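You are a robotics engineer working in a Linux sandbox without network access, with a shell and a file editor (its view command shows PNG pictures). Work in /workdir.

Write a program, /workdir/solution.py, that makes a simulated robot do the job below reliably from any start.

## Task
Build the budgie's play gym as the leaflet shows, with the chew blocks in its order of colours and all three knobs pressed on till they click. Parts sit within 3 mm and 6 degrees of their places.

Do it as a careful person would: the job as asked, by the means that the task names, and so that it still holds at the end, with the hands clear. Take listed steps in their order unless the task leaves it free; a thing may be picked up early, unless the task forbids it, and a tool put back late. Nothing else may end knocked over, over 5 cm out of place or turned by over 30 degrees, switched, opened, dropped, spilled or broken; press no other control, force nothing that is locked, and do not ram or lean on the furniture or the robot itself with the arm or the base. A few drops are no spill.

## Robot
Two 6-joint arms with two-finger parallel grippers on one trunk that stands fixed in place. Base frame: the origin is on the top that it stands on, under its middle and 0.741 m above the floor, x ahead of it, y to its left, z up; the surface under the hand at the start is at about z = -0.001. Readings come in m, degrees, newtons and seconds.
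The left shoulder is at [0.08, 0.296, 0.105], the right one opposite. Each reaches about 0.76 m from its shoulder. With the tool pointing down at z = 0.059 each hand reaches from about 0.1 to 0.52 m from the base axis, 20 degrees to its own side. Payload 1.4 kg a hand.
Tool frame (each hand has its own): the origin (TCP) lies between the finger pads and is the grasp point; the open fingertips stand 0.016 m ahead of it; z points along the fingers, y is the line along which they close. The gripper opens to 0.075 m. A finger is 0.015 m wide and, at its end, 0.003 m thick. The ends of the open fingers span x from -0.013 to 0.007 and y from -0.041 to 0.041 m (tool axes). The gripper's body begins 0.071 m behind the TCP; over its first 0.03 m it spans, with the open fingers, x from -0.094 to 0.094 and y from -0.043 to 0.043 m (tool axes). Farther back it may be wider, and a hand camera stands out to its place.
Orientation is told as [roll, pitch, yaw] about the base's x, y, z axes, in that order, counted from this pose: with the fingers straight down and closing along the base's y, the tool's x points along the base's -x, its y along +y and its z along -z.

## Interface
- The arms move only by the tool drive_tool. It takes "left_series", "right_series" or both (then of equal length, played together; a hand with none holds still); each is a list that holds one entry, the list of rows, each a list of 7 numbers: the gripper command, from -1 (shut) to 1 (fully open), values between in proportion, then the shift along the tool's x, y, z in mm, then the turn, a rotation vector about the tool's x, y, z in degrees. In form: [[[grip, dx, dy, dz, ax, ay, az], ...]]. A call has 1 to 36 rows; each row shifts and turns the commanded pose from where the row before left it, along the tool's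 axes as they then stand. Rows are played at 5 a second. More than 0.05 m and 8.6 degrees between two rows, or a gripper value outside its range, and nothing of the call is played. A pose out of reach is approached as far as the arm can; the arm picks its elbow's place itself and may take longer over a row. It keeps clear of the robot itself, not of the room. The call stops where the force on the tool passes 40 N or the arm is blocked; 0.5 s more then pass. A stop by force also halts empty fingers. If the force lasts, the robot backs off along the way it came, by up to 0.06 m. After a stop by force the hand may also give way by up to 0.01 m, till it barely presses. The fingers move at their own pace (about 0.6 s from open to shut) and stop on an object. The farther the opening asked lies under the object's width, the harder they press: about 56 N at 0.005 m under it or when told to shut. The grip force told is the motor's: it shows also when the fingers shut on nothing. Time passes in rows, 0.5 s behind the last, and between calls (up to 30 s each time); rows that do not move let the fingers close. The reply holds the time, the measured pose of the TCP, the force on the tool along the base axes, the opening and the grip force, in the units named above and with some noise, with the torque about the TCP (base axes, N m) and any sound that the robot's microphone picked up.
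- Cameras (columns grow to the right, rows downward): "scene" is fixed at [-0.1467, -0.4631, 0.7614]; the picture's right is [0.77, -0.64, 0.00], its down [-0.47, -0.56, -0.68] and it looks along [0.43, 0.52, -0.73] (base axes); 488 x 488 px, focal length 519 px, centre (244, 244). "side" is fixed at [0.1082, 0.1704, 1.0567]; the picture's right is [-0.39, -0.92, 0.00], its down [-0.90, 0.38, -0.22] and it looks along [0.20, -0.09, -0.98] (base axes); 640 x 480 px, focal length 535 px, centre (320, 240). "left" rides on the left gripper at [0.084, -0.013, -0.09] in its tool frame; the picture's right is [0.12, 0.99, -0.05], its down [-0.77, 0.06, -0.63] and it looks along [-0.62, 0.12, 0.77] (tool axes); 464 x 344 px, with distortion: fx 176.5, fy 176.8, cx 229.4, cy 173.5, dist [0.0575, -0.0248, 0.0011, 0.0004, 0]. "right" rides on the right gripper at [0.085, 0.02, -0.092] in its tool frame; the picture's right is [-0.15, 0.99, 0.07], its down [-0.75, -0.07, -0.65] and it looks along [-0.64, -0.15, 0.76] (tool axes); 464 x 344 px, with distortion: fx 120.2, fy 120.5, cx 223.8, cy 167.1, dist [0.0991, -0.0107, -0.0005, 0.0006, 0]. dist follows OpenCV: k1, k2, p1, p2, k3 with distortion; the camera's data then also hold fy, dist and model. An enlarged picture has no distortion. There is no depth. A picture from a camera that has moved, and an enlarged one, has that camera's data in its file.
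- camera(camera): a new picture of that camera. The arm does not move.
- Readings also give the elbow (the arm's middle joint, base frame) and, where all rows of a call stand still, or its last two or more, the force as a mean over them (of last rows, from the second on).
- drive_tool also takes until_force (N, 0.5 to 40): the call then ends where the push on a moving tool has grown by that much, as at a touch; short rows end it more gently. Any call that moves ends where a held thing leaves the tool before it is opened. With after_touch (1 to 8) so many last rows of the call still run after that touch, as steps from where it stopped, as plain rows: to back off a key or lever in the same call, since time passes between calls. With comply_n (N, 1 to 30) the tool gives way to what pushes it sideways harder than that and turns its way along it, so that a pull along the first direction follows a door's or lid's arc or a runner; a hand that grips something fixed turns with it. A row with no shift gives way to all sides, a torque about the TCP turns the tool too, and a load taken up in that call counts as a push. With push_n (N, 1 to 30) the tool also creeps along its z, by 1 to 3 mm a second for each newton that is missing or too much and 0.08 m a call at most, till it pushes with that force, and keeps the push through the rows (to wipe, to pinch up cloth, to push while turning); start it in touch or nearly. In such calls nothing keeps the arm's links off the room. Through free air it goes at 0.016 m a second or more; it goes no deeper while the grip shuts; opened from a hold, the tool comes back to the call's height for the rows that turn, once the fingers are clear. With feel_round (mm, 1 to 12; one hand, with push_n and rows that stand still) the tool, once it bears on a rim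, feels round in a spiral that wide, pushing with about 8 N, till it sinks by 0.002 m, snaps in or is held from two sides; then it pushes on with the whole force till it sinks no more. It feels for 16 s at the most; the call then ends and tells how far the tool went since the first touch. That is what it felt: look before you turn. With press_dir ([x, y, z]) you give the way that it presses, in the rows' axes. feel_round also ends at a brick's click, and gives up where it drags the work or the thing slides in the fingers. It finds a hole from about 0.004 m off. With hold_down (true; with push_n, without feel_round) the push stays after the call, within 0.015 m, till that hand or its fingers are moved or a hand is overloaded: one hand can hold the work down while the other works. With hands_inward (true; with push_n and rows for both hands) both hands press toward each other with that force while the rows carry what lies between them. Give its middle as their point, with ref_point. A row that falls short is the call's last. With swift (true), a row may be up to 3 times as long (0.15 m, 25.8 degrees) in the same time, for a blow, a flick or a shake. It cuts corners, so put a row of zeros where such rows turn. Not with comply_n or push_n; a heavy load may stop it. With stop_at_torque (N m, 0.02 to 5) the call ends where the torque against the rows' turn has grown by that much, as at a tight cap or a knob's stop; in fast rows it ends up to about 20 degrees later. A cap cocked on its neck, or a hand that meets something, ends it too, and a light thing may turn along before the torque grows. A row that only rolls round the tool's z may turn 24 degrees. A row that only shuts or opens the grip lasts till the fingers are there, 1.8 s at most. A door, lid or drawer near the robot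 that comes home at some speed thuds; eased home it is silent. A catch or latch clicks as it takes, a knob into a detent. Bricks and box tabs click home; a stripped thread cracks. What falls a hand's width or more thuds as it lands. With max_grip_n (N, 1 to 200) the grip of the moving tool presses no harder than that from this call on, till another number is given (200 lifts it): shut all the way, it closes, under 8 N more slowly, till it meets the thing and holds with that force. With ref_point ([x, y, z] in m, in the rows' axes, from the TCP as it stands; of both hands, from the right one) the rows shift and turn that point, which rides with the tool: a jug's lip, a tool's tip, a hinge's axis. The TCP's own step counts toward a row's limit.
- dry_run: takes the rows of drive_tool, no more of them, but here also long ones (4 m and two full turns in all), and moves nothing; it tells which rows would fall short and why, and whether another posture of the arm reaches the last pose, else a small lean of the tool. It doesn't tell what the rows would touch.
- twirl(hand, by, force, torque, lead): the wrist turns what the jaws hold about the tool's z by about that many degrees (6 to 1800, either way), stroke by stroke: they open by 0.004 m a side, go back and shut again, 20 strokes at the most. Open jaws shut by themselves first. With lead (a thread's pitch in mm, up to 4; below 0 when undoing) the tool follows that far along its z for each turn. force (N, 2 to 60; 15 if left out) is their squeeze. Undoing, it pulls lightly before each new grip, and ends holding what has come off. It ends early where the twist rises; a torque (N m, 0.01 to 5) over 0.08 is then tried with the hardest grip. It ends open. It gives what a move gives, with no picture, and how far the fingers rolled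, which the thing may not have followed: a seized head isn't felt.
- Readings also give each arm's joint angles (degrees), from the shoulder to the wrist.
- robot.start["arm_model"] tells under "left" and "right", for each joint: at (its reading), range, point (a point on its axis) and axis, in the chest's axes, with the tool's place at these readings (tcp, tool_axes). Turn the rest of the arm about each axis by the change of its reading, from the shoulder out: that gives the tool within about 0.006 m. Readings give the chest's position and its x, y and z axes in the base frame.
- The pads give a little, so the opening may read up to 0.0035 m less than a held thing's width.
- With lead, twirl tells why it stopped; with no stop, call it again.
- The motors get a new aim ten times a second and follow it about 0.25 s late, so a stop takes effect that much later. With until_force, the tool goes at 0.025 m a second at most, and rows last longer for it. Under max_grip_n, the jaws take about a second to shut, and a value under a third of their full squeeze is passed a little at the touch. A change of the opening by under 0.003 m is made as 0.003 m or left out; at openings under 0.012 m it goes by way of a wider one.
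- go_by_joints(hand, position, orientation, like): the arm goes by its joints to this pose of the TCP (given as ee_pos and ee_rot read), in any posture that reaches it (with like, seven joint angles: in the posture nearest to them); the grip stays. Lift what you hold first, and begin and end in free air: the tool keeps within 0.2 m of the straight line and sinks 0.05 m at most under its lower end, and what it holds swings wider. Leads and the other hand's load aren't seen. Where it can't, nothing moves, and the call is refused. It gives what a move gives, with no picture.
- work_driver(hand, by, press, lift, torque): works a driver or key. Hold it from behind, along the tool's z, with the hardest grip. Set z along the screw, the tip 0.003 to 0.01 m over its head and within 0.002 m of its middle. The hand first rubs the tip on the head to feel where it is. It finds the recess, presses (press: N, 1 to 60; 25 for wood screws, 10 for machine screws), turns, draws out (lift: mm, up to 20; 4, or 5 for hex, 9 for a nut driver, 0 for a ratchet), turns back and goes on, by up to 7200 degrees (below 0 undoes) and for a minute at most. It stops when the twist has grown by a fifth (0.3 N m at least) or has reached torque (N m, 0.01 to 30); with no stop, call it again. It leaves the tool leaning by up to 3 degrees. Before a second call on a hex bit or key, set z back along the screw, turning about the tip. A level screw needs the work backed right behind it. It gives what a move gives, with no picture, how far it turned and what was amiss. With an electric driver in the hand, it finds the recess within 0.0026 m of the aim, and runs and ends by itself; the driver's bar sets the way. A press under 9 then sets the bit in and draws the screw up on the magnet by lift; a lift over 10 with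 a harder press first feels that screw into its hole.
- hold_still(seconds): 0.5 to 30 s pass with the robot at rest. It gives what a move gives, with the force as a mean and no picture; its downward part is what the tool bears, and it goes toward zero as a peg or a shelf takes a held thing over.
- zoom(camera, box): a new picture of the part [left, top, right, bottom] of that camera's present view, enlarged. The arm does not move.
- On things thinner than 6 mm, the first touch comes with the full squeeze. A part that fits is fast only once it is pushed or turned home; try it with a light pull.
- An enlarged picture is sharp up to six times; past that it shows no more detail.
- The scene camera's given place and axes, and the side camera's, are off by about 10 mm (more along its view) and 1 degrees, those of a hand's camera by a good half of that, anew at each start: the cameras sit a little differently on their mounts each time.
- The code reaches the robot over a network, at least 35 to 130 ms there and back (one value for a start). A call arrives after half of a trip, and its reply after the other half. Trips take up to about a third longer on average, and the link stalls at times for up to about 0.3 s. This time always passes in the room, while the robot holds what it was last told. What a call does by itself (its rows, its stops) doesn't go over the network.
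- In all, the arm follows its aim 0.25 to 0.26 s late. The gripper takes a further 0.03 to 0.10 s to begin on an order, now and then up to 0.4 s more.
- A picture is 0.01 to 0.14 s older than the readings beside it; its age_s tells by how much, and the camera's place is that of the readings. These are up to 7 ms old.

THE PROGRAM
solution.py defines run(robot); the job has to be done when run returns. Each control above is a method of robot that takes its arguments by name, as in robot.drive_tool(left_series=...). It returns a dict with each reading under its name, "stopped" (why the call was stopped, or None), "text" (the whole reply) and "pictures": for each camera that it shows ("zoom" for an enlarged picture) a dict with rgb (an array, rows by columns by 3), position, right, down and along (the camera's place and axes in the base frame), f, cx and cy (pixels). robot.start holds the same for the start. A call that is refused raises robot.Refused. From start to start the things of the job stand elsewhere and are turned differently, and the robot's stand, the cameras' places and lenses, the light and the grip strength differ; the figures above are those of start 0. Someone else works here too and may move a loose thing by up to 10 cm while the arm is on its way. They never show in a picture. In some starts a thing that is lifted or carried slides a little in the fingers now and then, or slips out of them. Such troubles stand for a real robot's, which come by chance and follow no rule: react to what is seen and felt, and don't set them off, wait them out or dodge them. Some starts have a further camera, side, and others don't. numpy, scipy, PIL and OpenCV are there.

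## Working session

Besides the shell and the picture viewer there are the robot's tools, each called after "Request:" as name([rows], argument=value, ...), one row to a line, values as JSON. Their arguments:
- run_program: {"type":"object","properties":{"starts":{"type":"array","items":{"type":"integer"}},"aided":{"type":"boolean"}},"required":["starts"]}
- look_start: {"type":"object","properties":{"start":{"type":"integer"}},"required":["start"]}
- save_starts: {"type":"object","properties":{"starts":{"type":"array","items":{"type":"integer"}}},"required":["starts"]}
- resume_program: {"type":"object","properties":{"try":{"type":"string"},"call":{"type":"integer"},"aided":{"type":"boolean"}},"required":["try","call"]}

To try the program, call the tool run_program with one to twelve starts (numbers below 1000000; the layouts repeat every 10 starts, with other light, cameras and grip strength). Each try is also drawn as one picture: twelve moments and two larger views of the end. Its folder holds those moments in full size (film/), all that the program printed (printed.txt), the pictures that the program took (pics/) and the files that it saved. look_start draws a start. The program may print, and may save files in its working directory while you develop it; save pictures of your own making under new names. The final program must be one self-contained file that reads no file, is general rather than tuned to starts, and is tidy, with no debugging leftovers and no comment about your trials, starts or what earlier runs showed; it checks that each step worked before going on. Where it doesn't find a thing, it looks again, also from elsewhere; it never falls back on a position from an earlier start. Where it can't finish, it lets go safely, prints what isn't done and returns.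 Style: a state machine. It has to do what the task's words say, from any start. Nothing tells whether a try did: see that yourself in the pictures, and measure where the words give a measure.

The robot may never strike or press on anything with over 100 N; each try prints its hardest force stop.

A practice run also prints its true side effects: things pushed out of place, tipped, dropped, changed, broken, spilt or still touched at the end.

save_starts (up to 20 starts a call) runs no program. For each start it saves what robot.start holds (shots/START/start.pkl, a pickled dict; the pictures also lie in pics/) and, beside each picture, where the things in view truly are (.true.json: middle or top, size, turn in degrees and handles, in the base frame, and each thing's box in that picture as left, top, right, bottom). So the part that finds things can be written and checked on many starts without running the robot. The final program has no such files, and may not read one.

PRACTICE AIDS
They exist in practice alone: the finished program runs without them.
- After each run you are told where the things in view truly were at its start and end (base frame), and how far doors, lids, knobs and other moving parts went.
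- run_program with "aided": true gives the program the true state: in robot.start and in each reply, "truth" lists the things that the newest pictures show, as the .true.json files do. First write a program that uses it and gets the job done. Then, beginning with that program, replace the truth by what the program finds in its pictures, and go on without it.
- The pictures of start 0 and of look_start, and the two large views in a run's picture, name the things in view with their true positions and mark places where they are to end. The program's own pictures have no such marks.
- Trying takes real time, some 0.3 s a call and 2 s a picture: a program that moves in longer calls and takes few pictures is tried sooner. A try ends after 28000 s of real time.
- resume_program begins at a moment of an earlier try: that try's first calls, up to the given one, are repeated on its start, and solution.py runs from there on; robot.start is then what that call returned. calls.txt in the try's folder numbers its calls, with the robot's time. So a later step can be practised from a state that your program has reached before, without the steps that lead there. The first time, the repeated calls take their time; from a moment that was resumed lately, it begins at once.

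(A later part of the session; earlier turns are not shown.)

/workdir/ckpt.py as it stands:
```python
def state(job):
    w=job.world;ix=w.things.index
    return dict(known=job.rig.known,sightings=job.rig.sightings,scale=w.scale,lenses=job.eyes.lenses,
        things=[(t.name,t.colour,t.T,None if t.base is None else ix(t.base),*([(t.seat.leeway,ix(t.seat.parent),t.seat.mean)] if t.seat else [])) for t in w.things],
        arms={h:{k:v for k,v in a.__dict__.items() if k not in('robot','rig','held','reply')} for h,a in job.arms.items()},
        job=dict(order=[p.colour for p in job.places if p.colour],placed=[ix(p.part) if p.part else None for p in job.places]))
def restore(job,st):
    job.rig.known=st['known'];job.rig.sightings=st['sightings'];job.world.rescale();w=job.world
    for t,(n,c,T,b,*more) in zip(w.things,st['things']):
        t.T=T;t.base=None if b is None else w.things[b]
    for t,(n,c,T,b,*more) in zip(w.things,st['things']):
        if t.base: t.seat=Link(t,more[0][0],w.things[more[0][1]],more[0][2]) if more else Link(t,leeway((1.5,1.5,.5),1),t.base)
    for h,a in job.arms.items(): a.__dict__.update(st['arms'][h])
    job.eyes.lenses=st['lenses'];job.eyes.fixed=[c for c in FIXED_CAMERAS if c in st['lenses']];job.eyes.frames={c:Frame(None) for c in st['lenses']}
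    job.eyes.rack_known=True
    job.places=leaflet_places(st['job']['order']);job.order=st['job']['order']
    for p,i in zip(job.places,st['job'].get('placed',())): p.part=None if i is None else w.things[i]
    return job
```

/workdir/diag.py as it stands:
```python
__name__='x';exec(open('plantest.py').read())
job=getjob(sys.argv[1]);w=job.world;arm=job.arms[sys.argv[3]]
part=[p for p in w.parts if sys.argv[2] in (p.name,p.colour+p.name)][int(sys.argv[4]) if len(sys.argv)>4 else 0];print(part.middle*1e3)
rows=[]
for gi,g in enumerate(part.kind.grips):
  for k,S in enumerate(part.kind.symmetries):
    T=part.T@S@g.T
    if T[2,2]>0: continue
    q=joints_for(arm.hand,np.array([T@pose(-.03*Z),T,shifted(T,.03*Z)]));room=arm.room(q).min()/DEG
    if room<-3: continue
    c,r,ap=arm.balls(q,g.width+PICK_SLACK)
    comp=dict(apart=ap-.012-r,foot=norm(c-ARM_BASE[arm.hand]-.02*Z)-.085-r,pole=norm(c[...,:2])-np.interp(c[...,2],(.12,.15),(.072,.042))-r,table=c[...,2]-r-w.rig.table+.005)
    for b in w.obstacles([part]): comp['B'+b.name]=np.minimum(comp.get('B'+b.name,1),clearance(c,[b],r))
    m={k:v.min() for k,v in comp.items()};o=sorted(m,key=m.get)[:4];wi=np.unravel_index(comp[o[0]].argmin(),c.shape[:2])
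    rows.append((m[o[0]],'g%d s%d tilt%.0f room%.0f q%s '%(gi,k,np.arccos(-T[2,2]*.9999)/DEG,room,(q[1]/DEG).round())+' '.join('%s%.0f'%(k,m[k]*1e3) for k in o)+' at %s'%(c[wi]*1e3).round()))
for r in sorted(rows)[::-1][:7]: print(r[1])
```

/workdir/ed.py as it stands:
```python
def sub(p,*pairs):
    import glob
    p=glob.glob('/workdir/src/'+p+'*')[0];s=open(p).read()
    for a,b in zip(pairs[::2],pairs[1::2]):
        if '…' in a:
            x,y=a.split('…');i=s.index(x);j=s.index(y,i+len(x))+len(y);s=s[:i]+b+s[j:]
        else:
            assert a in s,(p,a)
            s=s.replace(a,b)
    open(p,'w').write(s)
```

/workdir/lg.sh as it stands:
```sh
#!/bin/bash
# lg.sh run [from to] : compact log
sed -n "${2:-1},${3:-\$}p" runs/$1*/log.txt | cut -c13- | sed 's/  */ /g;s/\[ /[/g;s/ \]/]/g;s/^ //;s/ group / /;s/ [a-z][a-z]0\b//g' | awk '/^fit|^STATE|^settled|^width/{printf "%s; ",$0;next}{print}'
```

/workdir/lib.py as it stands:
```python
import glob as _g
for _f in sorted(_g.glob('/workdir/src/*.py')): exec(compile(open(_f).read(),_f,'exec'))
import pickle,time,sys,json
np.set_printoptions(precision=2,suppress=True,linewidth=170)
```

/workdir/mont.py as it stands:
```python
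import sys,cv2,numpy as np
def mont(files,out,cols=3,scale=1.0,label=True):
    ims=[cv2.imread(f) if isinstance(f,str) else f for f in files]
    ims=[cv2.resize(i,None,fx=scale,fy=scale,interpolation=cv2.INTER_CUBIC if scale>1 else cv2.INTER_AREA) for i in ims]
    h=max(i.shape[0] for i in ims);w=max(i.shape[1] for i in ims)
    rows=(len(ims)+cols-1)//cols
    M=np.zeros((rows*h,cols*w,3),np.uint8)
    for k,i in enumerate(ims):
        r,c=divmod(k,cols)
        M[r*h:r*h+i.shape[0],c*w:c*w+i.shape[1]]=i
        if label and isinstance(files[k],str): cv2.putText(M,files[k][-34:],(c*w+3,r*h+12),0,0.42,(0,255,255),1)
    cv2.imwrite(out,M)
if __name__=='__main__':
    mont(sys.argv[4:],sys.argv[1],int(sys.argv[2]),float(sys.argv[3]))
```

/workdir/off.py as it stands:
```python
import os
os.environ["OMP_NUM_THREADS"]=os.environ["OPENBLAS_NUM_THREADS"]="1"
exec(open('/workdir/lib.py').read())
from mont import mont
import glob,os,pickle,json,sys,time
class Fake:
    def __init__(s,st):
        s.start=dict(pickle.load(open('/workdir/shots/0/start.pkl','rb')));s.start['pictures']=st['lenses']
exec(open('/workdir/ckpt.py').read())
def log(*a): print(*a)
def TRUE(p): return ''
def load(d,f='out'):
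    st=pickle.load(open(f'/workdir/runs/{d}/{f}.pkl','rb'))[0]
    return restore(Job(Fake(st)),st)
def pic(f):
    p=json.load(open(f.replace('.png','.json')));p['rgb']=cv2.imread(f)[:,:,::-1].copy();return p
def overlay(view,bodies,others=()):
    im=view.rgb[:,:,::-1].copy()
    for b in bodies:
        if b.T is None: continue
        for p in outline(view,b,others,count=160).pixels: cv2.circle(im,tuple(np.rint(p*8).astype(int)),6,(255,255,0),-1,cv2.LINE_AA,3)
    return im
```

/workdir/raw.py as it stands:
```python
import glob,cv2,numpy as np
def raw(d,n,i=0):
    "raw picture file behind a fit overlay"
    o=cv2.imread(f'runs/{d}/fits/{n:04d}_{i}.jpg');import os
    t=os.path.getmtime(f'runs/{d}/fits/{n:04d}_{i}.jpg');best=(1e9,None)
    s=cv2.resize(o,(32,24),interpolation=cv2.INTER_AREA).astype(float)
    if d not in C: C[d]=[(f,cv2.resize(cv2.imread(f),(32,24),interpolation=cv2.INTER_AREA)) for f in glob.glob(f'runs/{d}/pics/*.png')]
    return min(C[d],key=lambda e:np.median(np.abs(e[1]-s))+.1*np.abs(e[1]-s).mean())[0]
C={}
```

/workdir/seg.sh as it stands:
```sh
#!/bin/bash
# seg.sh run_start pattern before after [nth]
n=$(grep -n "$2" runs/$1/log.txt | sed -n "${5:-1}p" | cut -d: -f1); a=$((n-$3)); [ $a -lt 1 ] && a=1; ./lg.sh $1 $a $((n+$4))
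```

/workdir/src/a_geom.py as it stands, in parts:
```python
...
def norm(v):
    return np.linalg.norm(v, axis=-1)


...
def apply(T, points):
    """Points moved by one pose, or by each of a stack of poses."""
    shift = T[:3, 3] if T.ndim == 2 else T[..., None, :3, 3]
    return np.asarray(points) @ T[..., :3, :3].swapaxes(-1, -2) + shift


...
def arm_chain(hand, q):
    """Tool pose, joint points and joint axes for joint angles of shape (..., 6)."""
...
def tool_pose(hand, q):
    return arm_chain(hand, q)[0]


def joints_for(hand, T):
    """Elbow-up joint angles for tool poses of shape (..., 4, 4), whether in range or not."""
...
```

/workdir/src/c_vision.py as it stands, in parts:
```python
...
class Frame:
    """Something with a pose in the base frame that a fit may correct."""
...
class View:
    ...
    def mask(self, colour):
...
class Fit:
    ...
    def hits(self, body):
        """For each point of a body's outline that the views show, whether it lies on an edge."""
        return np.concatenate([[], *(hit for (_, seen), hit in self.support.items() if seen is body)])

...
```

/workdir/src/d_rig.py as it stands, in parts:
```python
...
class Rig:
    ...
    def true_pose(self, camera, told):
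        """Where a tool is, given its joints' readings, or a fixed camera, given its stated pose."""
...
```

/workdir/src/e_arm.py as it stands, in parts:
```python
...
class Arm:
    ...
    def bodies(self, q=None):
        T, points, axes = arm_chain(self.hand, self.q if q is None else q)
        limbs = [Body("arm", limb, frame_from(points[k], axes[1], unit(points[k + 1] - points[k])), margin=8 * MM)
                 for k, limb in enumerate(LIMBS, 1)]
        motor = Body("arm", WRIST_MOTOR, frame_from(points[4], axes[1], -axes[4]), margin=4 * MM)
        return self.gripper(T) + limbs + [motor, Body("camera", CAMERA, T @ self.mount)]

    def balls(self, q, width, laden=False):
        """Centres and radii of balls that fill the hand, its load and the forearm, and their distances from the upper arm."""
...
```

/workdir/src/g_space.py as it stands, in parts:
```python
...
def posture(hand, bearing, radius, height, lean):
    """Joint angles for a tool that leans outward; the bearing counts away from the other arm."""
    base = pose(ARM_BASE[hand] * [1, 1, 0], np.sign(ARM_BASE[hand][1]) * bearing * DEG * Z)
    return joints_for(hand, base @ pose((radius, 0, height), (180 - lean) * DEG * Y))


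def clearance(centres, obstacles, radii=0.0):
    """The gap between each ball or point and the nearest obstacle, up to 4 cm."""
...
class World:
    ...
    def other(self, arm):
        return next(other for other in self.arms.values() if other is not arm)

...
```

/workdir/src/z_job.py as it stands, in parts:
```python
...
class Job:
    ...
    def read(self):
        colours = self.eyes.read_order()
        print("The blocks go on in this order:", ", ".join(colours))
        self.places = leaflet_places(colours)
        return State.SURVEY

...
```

```bash
cd /workdir && cat > t6.py <<'E'
from off import *
C,r,L,S,Q,TT=pickle.load(open('dry2.pkl','rb'))
n=len(HAND_BALLS)
G=clearance(C,[FIXTURES[0]],r);gp=G.min(1)
hand=np.where(Q[:,0]>0,0,1)
for i in np.flatnonzero(L&(gp>0.022))[:45]:
    k=G[i].argmin();print('%.0f short %.0f'%(gp[i]*1e3,S[i]*1e3),k-n if k>=n else 'h',(Q[i]/DEG).round(),(TT[i,:3,3]*1e3).round(),'cam',(C[i,n]*1e3).round(),'wr',(C[i,n+7]*1e3).round())
E
python3 t6.py
```

```text
23 short 24 h [-121.  -22.  159.   38.  -43.   37.] [116. 135.  31.] cam [130. 242. 125.] wr [-11. 181. 138.]
23 short 52 h [-129.  -20.  126.   57.  -12.   35.] [-27.  99. 108.] cam [ 56. 181. 188.] wr [-68. 142. 269.]
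40 short 51 h [-75.  38.  90.  34.  29. -76.] [  67. -179.   19.] cam [  21. -144.  150.] wr [ 173. -120.  142.]
27 short 273 4 [-130.   29.   92.    7.    6.   99.] [-297. -163.  113.] cam [-164. -173.  165.] wr [-228.  -42.  213.]
33 short 99 6 [-127.   -1.  126.   83.    5.  -98.] [-72. 219.  66.] cam [-187.  201.  148.] wr [-68. 128. 212.]
29 short 6 0 [-72.  27. 101.  12.  30. -19.] [ 119. -177.   44.] cam [ 82. -45.  82.] wr [192. -96. 176.]
38 short 60 9 [-78.  19. 137.  72.  -0. -26.] [ 54. 243.  24.] cam [ -1. 203. 149.] wr [104. 100. 105.]
35 short 100 6 [-128.    2.  129.   71.    3.  -15.] [-34. 212.  49.] cam [-40. 269. 179.] wr [-79. 121. 188.]
29 short 193 3 [-129.   43.   84.   60.  -40.   76.] [-85. -97.  28.] cam [-66. -75. 167.] wr [-207.  -27.  127.]
40 short 10 h [ -72.   34.   90.   51.   36. -107.] [  70. -155.   58.] cam [  74. -189.  196.] wr [188. -91. 165.]
27 short 26 9 [-105.  -22.  150.   49.  -21.   37.] [108. 156.  25.] cam [133. 246. 132.] wr [ 20. 150. 172.]
27 short 245 3 [-130.   43.   72.   43.   20.   82.] [-295.  -99.   16.] cam [-165. -133.   65.] wr [-246.  -65.  177.]
25 short 71 6 [-122.    1.  133.   76.    3.   76.] [ 32. 188.  36.] cam [103. 129. 145.] wr [-47. 126. 176.]
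34 short 24 9 [-96. -19. 138.  68.  10.  46.] [ 51. 184.  51.] cam [127. 248. 154.] wr [ 44. 134. 215.]
24 short 63 h [-97.   7.  85.  67. -35. -88.] [ 70. -89. 198.] cam [-67. -79. 235.] wr [ 19. -24. 349.]
25 short 121 h [-139.  -18.  101.   62.  -34.  -61.] [-118.   63.  236.] cam [-176.  193.  250.] wr [-104.  156.  381.]
32 short 51 h [-132.  -16.  103.   73.   -4.   22.] [-76. 110. 191.] cam [ 14. 198. 258.] wr [-85. 140. 360.]
27 short 53 6 [-121.   -0.  134.   73.  -11.   48.] [ 60. 175.  50.] cam [101. 175. 187.] wr [-44. 125. 178.]
34 short 48 9 [-78.  19. 134.  72. -11.  32.] [131. 233.  26.] cam [143. 223. 168.] wr [106.  85. 111.]
25 short 12 h [-110.  -25.  154.   46.  -26.   67.] [115. 131.  30.] cam [162. 188. 152.] wr [ 11. 163. 163.]
27 short 87 9 [-121.   -9.  138.   59.    2.  -55.] [-50. 195.  23.] cam [-114.  257.  134.] wr [-40. 131. 182.]
35 short 41 h [-82.  -9. 143.  57.   9. -64.] [ 15. 158.  14.] cam [-62. 146. 133.] wr [ 85. 119. 166.]
37 short 14 h [ 64.  -2. 146.  55. -36.  52.] [  -0. -138.   36.] cam [  -2. -134.  173.] wr [ 140. -138.  137.]
27 short 56 9 [112. -15. 153.  47. -31.  94.] [-110. -210.   27.] cam [-141. -184.  157.] wr [   2. -156.  146.]
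40 short 26 h [79. 44. 70. 58. -7. 64.] [ 88. 165.  13.] cam [ 11. 144. 123.] wr [147. 153. 175.]
35 short 54 9 [119.   0. 151.  55.  26. -46.] [ 114. -189.    9.] cam [ 121. -201.  145.] wr [ -17. -163.  117.]
29 short 4 0 [ 63.  21. 119.  85.   4.  67.] [  96. -166.   43.] cam [ 38. -74. 126.] wr [181. -63. 152.]
25 short 60 0 [97. 20. 66. 79. 31. 72.] [ 60. 102. 195.] cam [-65.  65. 235.] wr [ 14.  67. 357.]
30 short 31 9 [106. -18. 157.  47.  32. -84.] [ 149. -149.   22.] cam [ 167. -156.  157.] wr [  23. -167.  137.]
28 short 29 9 [110.  -1. 157.  50.  43. -37.] [ 164. -196.   27.] cam [ 133. -236.  153.] wr [  13. -170.  104.]
23 short 118 6 [97. 15. 98. 35. 18. 75.] [ 16. 155. 107.] cam [-94.  99. 164.] wr [ 15.  73. 258.]
37 short 15 9 [ 80.   4. 148.  53.  42. -91.] [ 225. -189.   28.] cam [ 227. -146.  158.] wr [  89. -127.  113.]
33 short 6 0 [ 54.   3. 139.  65. -19. 102.] [  68. -129.   14.] cam [ 86. -33. 109.] wr [ 178. -140.  147.]
33 short 40 h [ 60.  -9. 157.  34. -42.  44.] [   4. -128.   13.] cam [  -6. -176.  140.] wr [ 138. -164.  116.]
29 short 122 9 [129. -17. 118.  64.  -7. -90.] [-83. -82. 137.] cam [ 20. -54. 222.] wr [ -73. -133.  301.]
40 short 33 0 [ 83.  41.  80.  43. -39. -27.] [ 26. 161.  10.] cam [97. 52. 50.] wr [114. 150. 157.]
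36 short 23 0 [ 53.  -6. 139.  70. -12.  93.] [  75. -151.   34.] cam [ 65. -61. 136.] wr [ 170. -152.  178.]
40 short 10 h [ 82.  32.  92.  29. -21. -87.] [112. 203.  25.] cam [222. 138.  73.] wr [121. 125. 178.]
33 short 51 0 [ 77.  37.  87.  30. -26.  34.] [ 76. 187.  22.] cam [ 40.  84. 104.] wr [162. 138. 162.]
40 short 26 h [ 82.  42.  65.  67. -29. -92.] [ 88. 177.  46.] cam [210. 140.  93.] wr [126. 152. 212.]
23 short 64 6 [120.  10. 140.  70.  34.  61.] [  75. -205.   19.] cam [ -39. -263.   66.] wr [ -36. -131.  127.]
27 short 117 h [139. -17. 112.  67.  24. -88.] [-61. -51. 197.] cam [  7. -63. 315.] wr [-102. -159.  325.]
40 short 20 h [89. 31. 98. 23. 32. 78.] [121. 186.  12.] cam [-10. 169.  48.] wr [ 67. 118. 161.]
34 short 59 h [ 84. -18. 163.  31. -39. 103.] [ -61. -139.   13.] cam [ -55. -110.  146.] wr [  74. -170.  114.]
32 short 65 6 [123.  -5. 129.  83.  -6.  92.] [ -60. -226.   70.] cam [-160. -208.  161.] wr [ -47. -133.  214.]
```

```bash
cd /workdir && cat > t6.py <<'E'
from off import *
from scipy.optimize import differential_evolution
C,r,L,S,Q,TT=pickle.load(open('dry2.pkl','rb'))
n=len(HAND_BALLS)
gf=np.minimum(clearance(C,FIXTURES[1:],r)[:,:n+1].min(1),1)
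dfoot=np.min([ (np.hypot(C[...,0]-0.06,C[...,1]-s*0.3)-r)[:,:n+1].min(1) for s in (1,-1)],0)
m=(dfoot>0.085)
print(m.sum(),L[m].sum())
gp=clearance(C,[FIXTURES[0]],r).min(1)
for lo in range(-12,42,6):
    k=m&(gp>=lo*MM)&(gp<(lo+6)*MM);print(lo,np.bincount(L[k],minlength=2))
P=[];
for q in Q[m]:
    T,p,a=arm_chain('right' if q[0]>0 else 'left',q);P.append(p)
P=np.array(P);T=TT[m];l=L[m];s=S[m]
def ax(p,H): return np.hypot(np.hypot(p[...,0],p[...,1]),np.maximum(p[...,2]-H,0))
u=np.linspace(0,1,9)[:,None]
fore=P[:,2:3]+u*(P[:,3:4]-P[:,2:3]);wr=P[:,3:4]+u*(P[:,4:5]-P[:,3:4])
def gap(x):
    H,r1,r2,r3,x0,z0,x1,z1,r4,x2,z2,x3,z3,r5=x*MM
    g=[ax(fore,H).min(1)-r1,ax(wr,H).min(1)-r2,ax(apply(T,np.array([x0,0,z0])+u*[x1-x0,0,z1-z0]),H).min(1)-r3,ax(apply(T,np.array([x2,0,z2])+u*[x3-x2,0,z3-z2]),H).min(1)-r4,ax(apply(T,np.array([[0,.04,0.01],[0,-.04,0.01]])),H).min(1)-r5]
    return np.array(g)
def cost(x):
    g=gap(x).min(0);return (1/(1+np.exp(np.clip(np.where(l,-g,g)/0.002,-30,30)))).sum()
for seed in (0,1):
    R=differential_evolution(cost,[(0,400),(30,140),(30,140),(30,140),(-100,0),(-120,-40),(0,100),(-120,-40),(30,140),(-60,20),(-200,-80),(-60,20),(-60,20),(0,90)],seed=seed,maxiter=150,popsize=10,tol=0.001)
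    g=gap(R.x);print(R.x.round(),R.fun,((g.min(0)<0)!=l).sum(),np.bincount(g.argmin(0)[l]))
E
time python3 t6.py
```

```text
830 201
-12 [35 66]
-6 [60 39]
0 [73 35]
6 [74 17]
12 [81 10]
18 [75 11]
24 [76 14]
30 [74  5]
36 [81  3]
[  61.  128.   68.  108.  -30.  -58.    0.  -68.   33.  -39. -156.  -20.  -30.   52.] 178.72534323636455 174 [ 12   0 140   0  49]
[  61.  128.   72.  108.  -30.  -58.    0.  -68.   32.  -41. -110.  -46.  -19.   52.] 178.72534281414897 174 [ 12   0 140   0  49]
real	0m22.019s
user	0m21.982s
sys	0m0.032s
```

```bash
cd /workdir && cat > t6.py <<'E'
from off import *
C,r,L,S,Q,TT=pickle.load(open('dry2.pkl','rb'))
n=len(HAND_BALLS)
ims=[]
for z in (0.02,0.06,0.09,0.12,0.15,0.19,0.24,0.3):
    im=np.full((400,400,3),255,np.uint8)
    px=lambda p:(int(200-p[1]*800),int(200-p[0]*800))
    for sel,col in ((slice(n+1,None),(255,200,150)),(slice(n,n+1),(150,220,150)),(slice(0,n),(120,120,120))):
      for c in C[~L]:
        for p,rr in zip(c[sel],r[sel]):
            if abs(p[2]-z)<max(rr,0.006): cv2.circle(im,px(p),int(max(rr**2-(p[2]-z)**2,0)**.5*800),col,-1)
    for R in (0.05,0.1): cv2.circle(im,(200,200),int(R*800),(0,0,255),1)
    cv2.putText(im,'z %.2f'%z,(5,390),0,.6,(0,0,255),1);ims.append(im)
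cv2.imwrite('v/a.png',np.vstack([np.hstack(ims[:4]),np.hstack(ims[4:])]))
E
time python3 t6.py
```

```text
real	0m0.663s
user	0m0.630s
sys	0m0.032s
```

View /workdir/v/a.png

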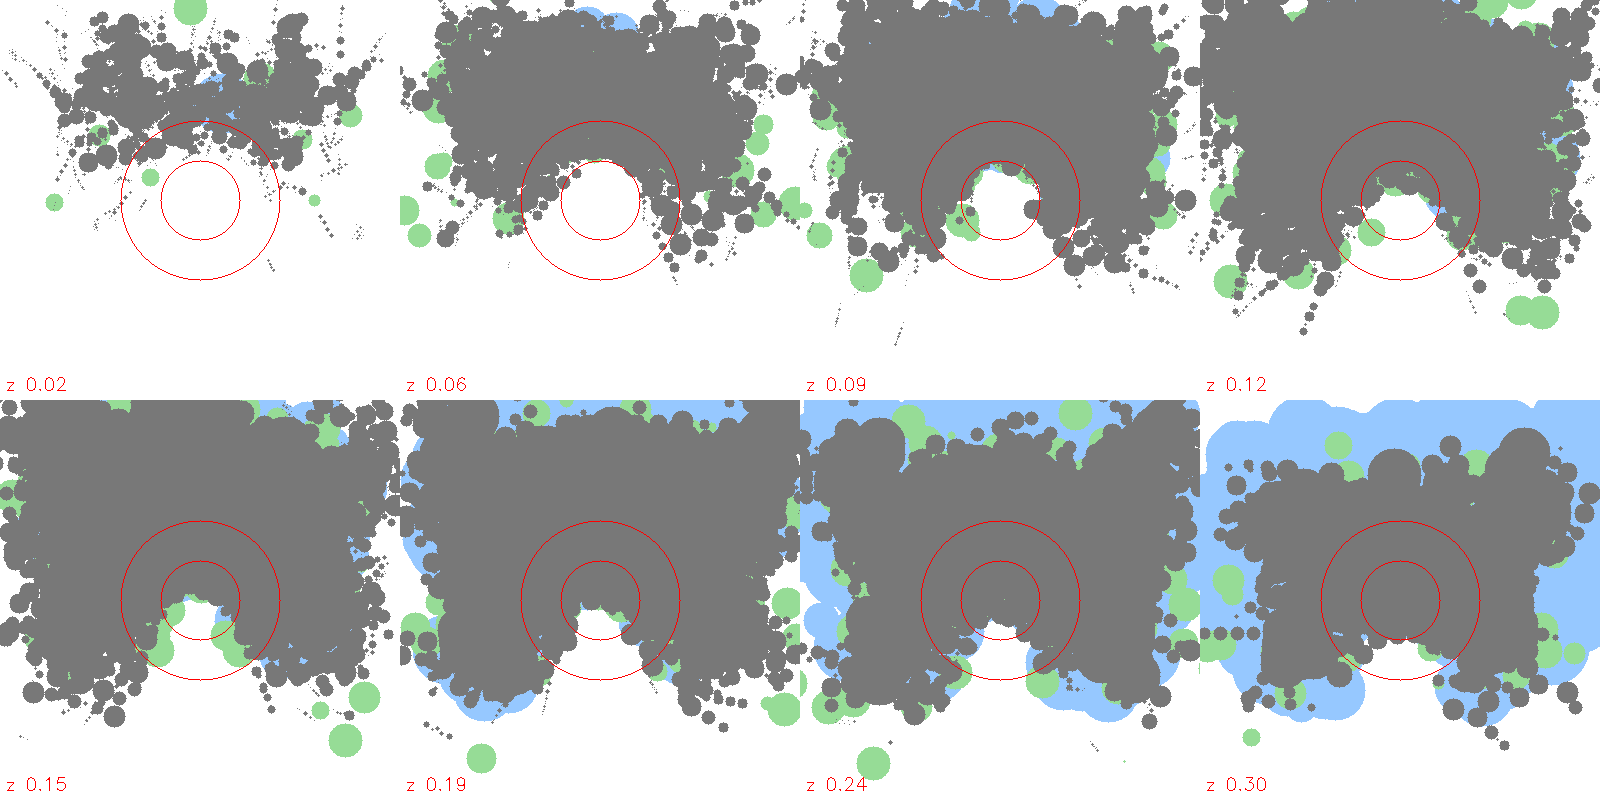

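```bash
cd /workdir && cat > t6.py <<'E'
from off import *
job=load('031_start157',sorted(glob.glob('runs/031_start157/ck*.pkl'))[-1].split('/')[-1][:-4])
n=len(HAND_BALLS)
for hand,q in (('right',[123.83,-10.47,129.39,58.08,11.76,-81.94]),('right',[121.84,-6.36,137.54,46.15,13.01,-84.45]),('right',[133.92,-5.42,130.54,57.49,22.61,-70.96]),('right',[79.54,28.91,87.82,31.41,-6.83,-10.05]),('left',[-91.29,19.82,64.06,72.81,-19.14,-69.06]),('left',[-95.26,19.47,66.14,77.31,-25.81,74.21])):
  arm=job.arms[hand];q=np.array(q)*DEG
  for tag,qq in (('read',q),('true',joints_for(hand,job.rig.true_pose(hand,q)))):
    c,r,ap=arm.balls(qq[None],0.044);o=job.world.other(arm)
    comp=dict(apart=ap-r,foot=norm(c-ARM_BASE[hand]-.02*Z)-.08-r,pole=clearance(c,FIXTURES[:1],r),feet=clearance(c,FIXTURES[1:],r),other=clearance(c,o.bodies(posture(o.hand,*RESTS[0])),r))
    print(tag,(tool_pose(hand,qq)[:3,3]*1e3).round(),' '.join('%s %.0f@%d%s'%(k,v.min()*1e3,v.argmin()-n,(c[0,v.argmin()]*1e3).round()) for k,v in comp.items() if v.min()<0.0399))
E
time python3 t6.py; python3 diag.py 031_start157 blueblock right;python3 diag.py 031_start157 blueblock left
```

```text
read [  0. -74.  71.] pole -0@-29[ -3. -48.  60.]
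true [  7. -87.  61.] pole 13@-25[  3. -63.  53.]
read [ 11. -70.  25.] pole -9@-29[  8. -44.  14.]
true [ 19. -85.  15.] pole 1@-35[-12. -58.  71.] feet 36@-38[ -19. -140.   49.]
read [ -9. -81.  65.] pole 6@-29[-11. -54.  56.]
true [ -0. -92.  55.] pole 15@-29[ -1. -67.  44.]
read [136. 178.  53.] feet 22@-67[ 98. 217. 148.] other 31@-67[ 98. 217. 148.]
true [140. 163.  40.] feet 19@-64[116. 164.  25.]
read [  66. -129.  208.] 
true [  59. -127.  210.] 
read [ 134. -105.  233.] other 39@9[  20. -133.  382.]
true [ 123. -103.  237.] other 31@9[   1. -130.  381.]
[ 16.4 -84.5  11.3]
g0 s4 tilt32 room-0 q[136.   6. 136.  50.  30. -66.] pole-12 Bpole8 table11 Bfoot33 at [  9. -61.  17.]
g1 s4 tilt21 room7 q[129.  -1. 137.  50.  21. -75.] pole-17 Bpole8 table11 Bfoot35 at [-26. -64. 104.]
g2 s4 tilt10 room17 q[121.  -6. 137.  50.  10. -84.] pole-25 Bpole4 table11 Bboard40 at [-15. -59. 108.]
g8 s2 tilt45 room12 q[ 91. -42. 163.  17. -17. -17.] apart-26 foot-14 Bfoot-13 pole-12 at [  70. -238.   56.]
g10 s0 tilt46 room12 q[ 71.  31. 115.  70. -31.  35.] pole-30 table-9 Bpole-5 Bblock1 at [ 48. -29.  57.]
g3 s4 tilt1 room25 q[113.  -8. 136.  52.  -1. -93.] pole-33 Bpole-20 table11 Bboard40 at [ -4. -53. 109.]
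g7 s2 tilt38 room18 q[ 94. -35. 157.  22. -13. -17.] apart-34 pole-27 foot-23 Bfoot-8 at [  68. -232.   75.]
[ 16.4 -84.5  11.3]
g10 s0 tilt46 room19 q[ -73.   25.  120.   27.   45. -101.] pole-30 table-9 Bpole-5 Bblock1 at [ 48. -29.  87.]
g0 s0 tilt34 room16 q[ -77.   22.  116.   34.   33. -104.] pole-35 Bpole-8 table11 Bblock14 at [ 39. -33.  67.]
g2 s6 tilt11 room2 q[-91.  48.  63.  78.   5. -26.] pole-36 Bfoot-14 Bpole-12 table11 at [ 54. -14. 283.]
g9 s0 tilt61 room20 q[ -70.   32.  123.   16.   60. -100.] table-37 pole-25 Bblock-8 Bpole-3 at [ 91.  -9. -28.]
g3 s0 tilt1 room5 q[ -90.   24.  100.   56.    1. -115.] pole-38 Bpole-8 table11 Bcup37 at [ 30. -37.  79.]
g12 s4 tilt63 room23 q[-77.  19. 121.  18.  60.  65.] pole-39 table-34 Bblock-17 Bpole-5 at [ 19. -42. 121.]
g1 s0 tilt23 room13 q[ -81.   20.  112.   41.   22. -107.] pole-39 Bpole-10 table11 Bblock30 at [ 29. -38.  73.]
real	0m0.540s
user	0m0.499s
sys	0m0.040s
```

```bash
cd /workdir && cat > t6.py <<'E'
from off import *
C,r,L,S,Q,TT=pickle.load(open('dry2.pkl','rb'))
n=len(HAND_BALLS)
gp=clearance(C,[FIXTURES[0]],r).min(1)
sg=np.where(Q[:,0]>0,-1,1)[:,None]
do=(np.hypot(C[...,0]-0.06,C[...,1]-sg*0.3)-r)[:,:n+1];dx=(np.hypot(C[...,0]-0.06,C[...,1]+sg*0.3)-r)[:,:n+1]
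for nm,d in (('own',do),('other',dx)):
    print(nm,[(lo,np.bincount(L[(gp>0.01)&(d.min(1)>=lo*MM)&(d.min(1)<(lo+15)*MM)],minlength=2).tolist()) for lo in range(30,180,15)])
for i in np.flatnonzero(L&(gp>0.012)&(dx.min(1)<0.15)):
    k=dx[i].argmin();print('%.0f short %.0f'%(dx[i,k]*1e3,S[i]*1e3),k-n,(C[i,k]*1e3).round(),'low',(C[i,:,2]-r).min().round(3),(C[i,(C[i,:,2]-r).argmin()]*1e3).round())
E
python3 t6.py; for s in 7 17; do python3 -c "
import json,glob
for f in glob.glob('shots/$s/pics/*.true.json'):
    d=json.load(open(f));d=d if isinstance(d,list) else d.get('things',d)
    print([(t['name'],t.get('centre')) for t in d if 'blue' in t['name']])
"; done; ./seg.sh 031_start155 HALT 8 3
```

```text
own [(30, [0, 1]), (45, [1, 3]), (60, [5, 7]), (75, [13, 16]), (90, [29, 13]), (105, [28, 0]), (120, [32, 2]), (135, [36, 1]), (150, [25, 0]), (165, [22, 1])]
other [(30, [4, 0]), (45, [16, 1]), (60, [16, 3]), (75, [31, 6]), (90, [31, 2]), (105, [25, 2]), (120, [24, 2]), (135, [20, 1]), (150, [20, 0]), (165, [12, 2])]
77 short 51 -31 [  66. -221.   22.] low -0.012 [  65. -150.  -11.]
103 short 6 -31 [  86. -198.   58.] low 0.007 [ 143. -175.    9.]
89 short 10 0 [  74. -189.  196.] low 0.036 [ 169. -151.   45.]
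117 short 86 -32 [ -17. -194.  205.] low 0.116 [-28. -83. 118.]
81 short 26 -70 [ 85. 208.  79.] low -0.009 [101. 132.  -7.]
77 short 19 -67 [101. 219. 141.] low 0.008 [149. 172.  10.]
130 short 60 -67 [ 78. 157. 295.] low 0.175 [ 78.  69. 177.]
105 short 118 -67 [ 60. 181. 210.] low 0.074 [ 28. 129.  76.]
149 short 122 -67 [-56. 185. 206.] low 0.127 [-17. 113. 141.]
48 short 33 -32 [ 78. 241.  75.] low -0.022 [ 48. 181. -20.]
125 short 87 -67 [ 46. 162. 269.] low 0.158 [ 41.  64. 159.]
64 short 10 -32 [ 59. 222. 125.] low -0.008 [106. 175.  -6.]
66 short 51 -39 [110. 244.  97.] low -0.014 [ 93. 171. -13.]
65 short 26 -32 [ 46. 223. 143.] low 0.024 [ 81. 140.  26.]
78 short 20 -70 [ 85. 212.  77.] low -0.017 [131. 156. -16.]
90 short 102 -67 [ 24. 203. 279.] low 0.138 [  2. 157. 140.]
[('blue chew block', [0.023, -0.086, 0.007])]
[('blue chew block', [0.023, -0.086, 0.007])]
[('blue chew block', [0.023, -0.086, 0.007])]
[('blue chew block', [0.023, -0.086, 0.007])]
[('blue chew block', [0.023, -0.086, 0.007])]
[('blue chew block', [0.023, -0.086, 0.007])]
[('blue chew block', [0.023, -0.086, 0.007])]
[('blue chew block', [0.023, -0.086, 0.007])]
miss 0.88
fit 185 bo91 si62 si41 ru63 po92 cu95; seen [0.04 -0.51 14.54 0.11 -0.09 0.11] T[-0. -0. 1.] 0
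miss 1.06
fit 186 bo91 si66 si42 ru62 po92 cu94; seen [-0.12 0.25 14.8 0.29 0.01 -0.1] T[-0. -1. 0.] 0
miss 0.42
entered [-0.49 0.42 -2.95 -0.2 0.13 -0.09]
HALT ["right hand out of reach, approached as far as the arm can: row 9 (row 9: the arm would meet the robot's body; short by 0.004 m and 1.0 degrees)"] [79.89 30.1 86.62 31.61 -7.59 -9.53] [79.54 28.91 87.82 31.41 -6.83 -10.05]
SETBACK a pose was out of reach
STATE RECOVER ; anchor False [0.09 0.03 0. -0.23 -0.04 0.01]
```

```bash
cd /workdir && cp -r src old/src_031 && python3 - <<'E'
from ed import sub
sub('c','''    def hits(self, body):
        """For each point of a body's outline that the views show, whether it lies on an edge."""
        return np.concatenate([[], *(hit for (_, seen), hit in self.support.items() if seen is body)])

    def share(self, body):
        return self.hits(body).sum() / (len(self.hits(body)) + 10)
''','''    def hits(self, *bodies):
        """For each point of the bodies' outlines that the views show, whether it lies on an edge."""
        return np.concatenate([[], *(hit for (_, body), hit in self.support.items() if body in bodies)])

    def share(self, *bodies):
        return self.hits(*bodies).sum() / (len(self.hits(*bodies)) + 10)
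''',
'"green": (95, 155, 0.38, 1)','"green": (80, 155, 0, 1)',
'''    """A picture without distortion, taken by a camera that sits at `mount` on `frame`."""

    def __init__(self, picture, frame, mount=np.eye(4), blockers=()):
        self.rgb, self.f = picture["rgb"], picture["f"]''','''    """A picture without distortion, taken by a camera that sits at `mount` on `frame`."""

    def __init__(self, picture, palette, frame, mount, blockers):
        self.rgb, self.f, self.palette = picture["rgb"], picture["f"], palette''',
'self.hsv = cv2.cvtColor(cv2.GaussianBlur(self.rgb / np.float32(255), (0, 0), 0.9), cv2.COLOR_RGB2HSV)','self.hsv = tints(self.rgb)',
'= COLOURS[colour]','= self.palette[colour]',
'hue, saturation, value = cv2.split(self.hsv)','hue, saturation, value = self.hsv',
'class View:','''def tints(rgb):
    """The hue, saturation and value of each pixel."""
    return cv2.split(cv2.cvtColor(cv2.GaussianBlur(rgb / np.float32(255), (0, 0), 0.9), cv2.COLOR_RGB2HSV))


def palette_of(picture):
    """The colours as a camera shows them. The green parts are a deeper green than the table, which fills most of its picture."""
    hue, saturation, value = tints(picture["rgb"])
    table = np.median(np.r_[saturation[(np.abs(hue - 120) < 55) & (saturation > 0.07) & (value > 0.12)], 0.28])
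    return COLOURS | {"green": (*COLOURS["green"][:2], np.clip(table + 0.1, 0.22, 0.42), 1)}


class View:''')
sub('h','        self.rack_known, self.page_size = False, 1.0','        self.palettes = {camera: palette_of(picture) for camera, picture in self.lenses.items()}\n        self.rack_known, self.page_size = False, 1.0',
'View(picture, frame, mount,','View(picture, self.palettes[camera], frame, mount,')
E
sed -i "s/    job.eyes.rack_known=True/    job.eyes.rack_known=True;job.eyes.palettes={c:palette_of(p) for c,p in st['lenses'].items()};w.rest=st.get('rest',w.rest)/; s/scale=w.scale,lenses/scale=w.scale,rest=w.rest,lenses/" ckpt.py
cat > t6.py <<'E'
from off import *
from raw import raw
ims=[]
for n in (156,150,153,157):
    d='031_start%d'%n
    st=pickle.load(open(sorted(glob.glob('runs/%s/ck*.pkl'%d))[0],'rb'))[0]
    pal={c:palette_of(p) for c,p in st['lenses'].items()};print(n,{c:round(float(p['green'][2]),2) for c,p in pal.items()})
    calls=[l for l in open('runs/%s/calls.txt'%d) if 'zoom' in l]
    if n==156: print(calls[:2],sorted(os.listdir('runs/%s/pics'%d))[:12])
E
python3 t6.py
```

```text
156 {'scene': 0.22, 'right': 0.27, 'left': 0.29, 'side': 0.28}
['7 12.8 s zoom\n', '9 14.0 s zoom\n'] ['000_left.json', '000_left.png', '000_right.json', '000_right.png', '000_scene.json', '000_scene.png', '000_side.json', '000_side.png', '008_zoom.json', '008_zoom.png', '011_zoom.json', '011_zoom.png']
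150 {'scene': 0.29, 'right': 0.31, 'left': 0.27, 'side': 0.3}
153 {'scene': 0.3, 'right': 0.34, 'left': 0.3, 'side': 0.35}
157 {'scene': 0.28, 'right': 0.27, 'left': 0.27}
```

```bash
cd /workdir && cat > t6.py <<'E'
from off import *
from raw import raw
ims=[]
for n,pat in ((156,'si'),(153,'si'),(150,'si'),(157,'si')):
    d='031_start%d'%n
    st=pickle.load(open(sorted(glob.glob('runs/%s/ck*.pkl'%d))[0],'rb'))[0]
    pal={c:palette_of(p) for c,p in st['lenses'].items()}
    L=open('runs/%s/log.txt'%d).read().split('\n');hand=None;ids=[]
    for l in L:
        if 'PLACE' in l: hand='left' if 'left' in l else 'right'
        if ' hold si' in l: ids.append((int(l.split('fit')[1].split()[0]),hand))
    for i,h in (ids[0],ids[len(ids)//2],ids[-1]):
        p=pic(raw(d,i));v=View(p,pal[h],Frame(np.eye(4)),np.eye(4),[])
        im=p['rgb'][:,:,::-1].copy();m=v.mask('green');e=cv2.morphologyEx(m,cv2.MORPH_GRADIENT,np.ones((2,2),np.uint8));im[e>0]=(255,0,255);ims.append(im)
cv2.imwrite('v/a.png',np.vstack([np.hstack(ims[i:i+3]) for i in range(0,12,3)]))
E
python3 t6.py
```

```text
(no output)
```

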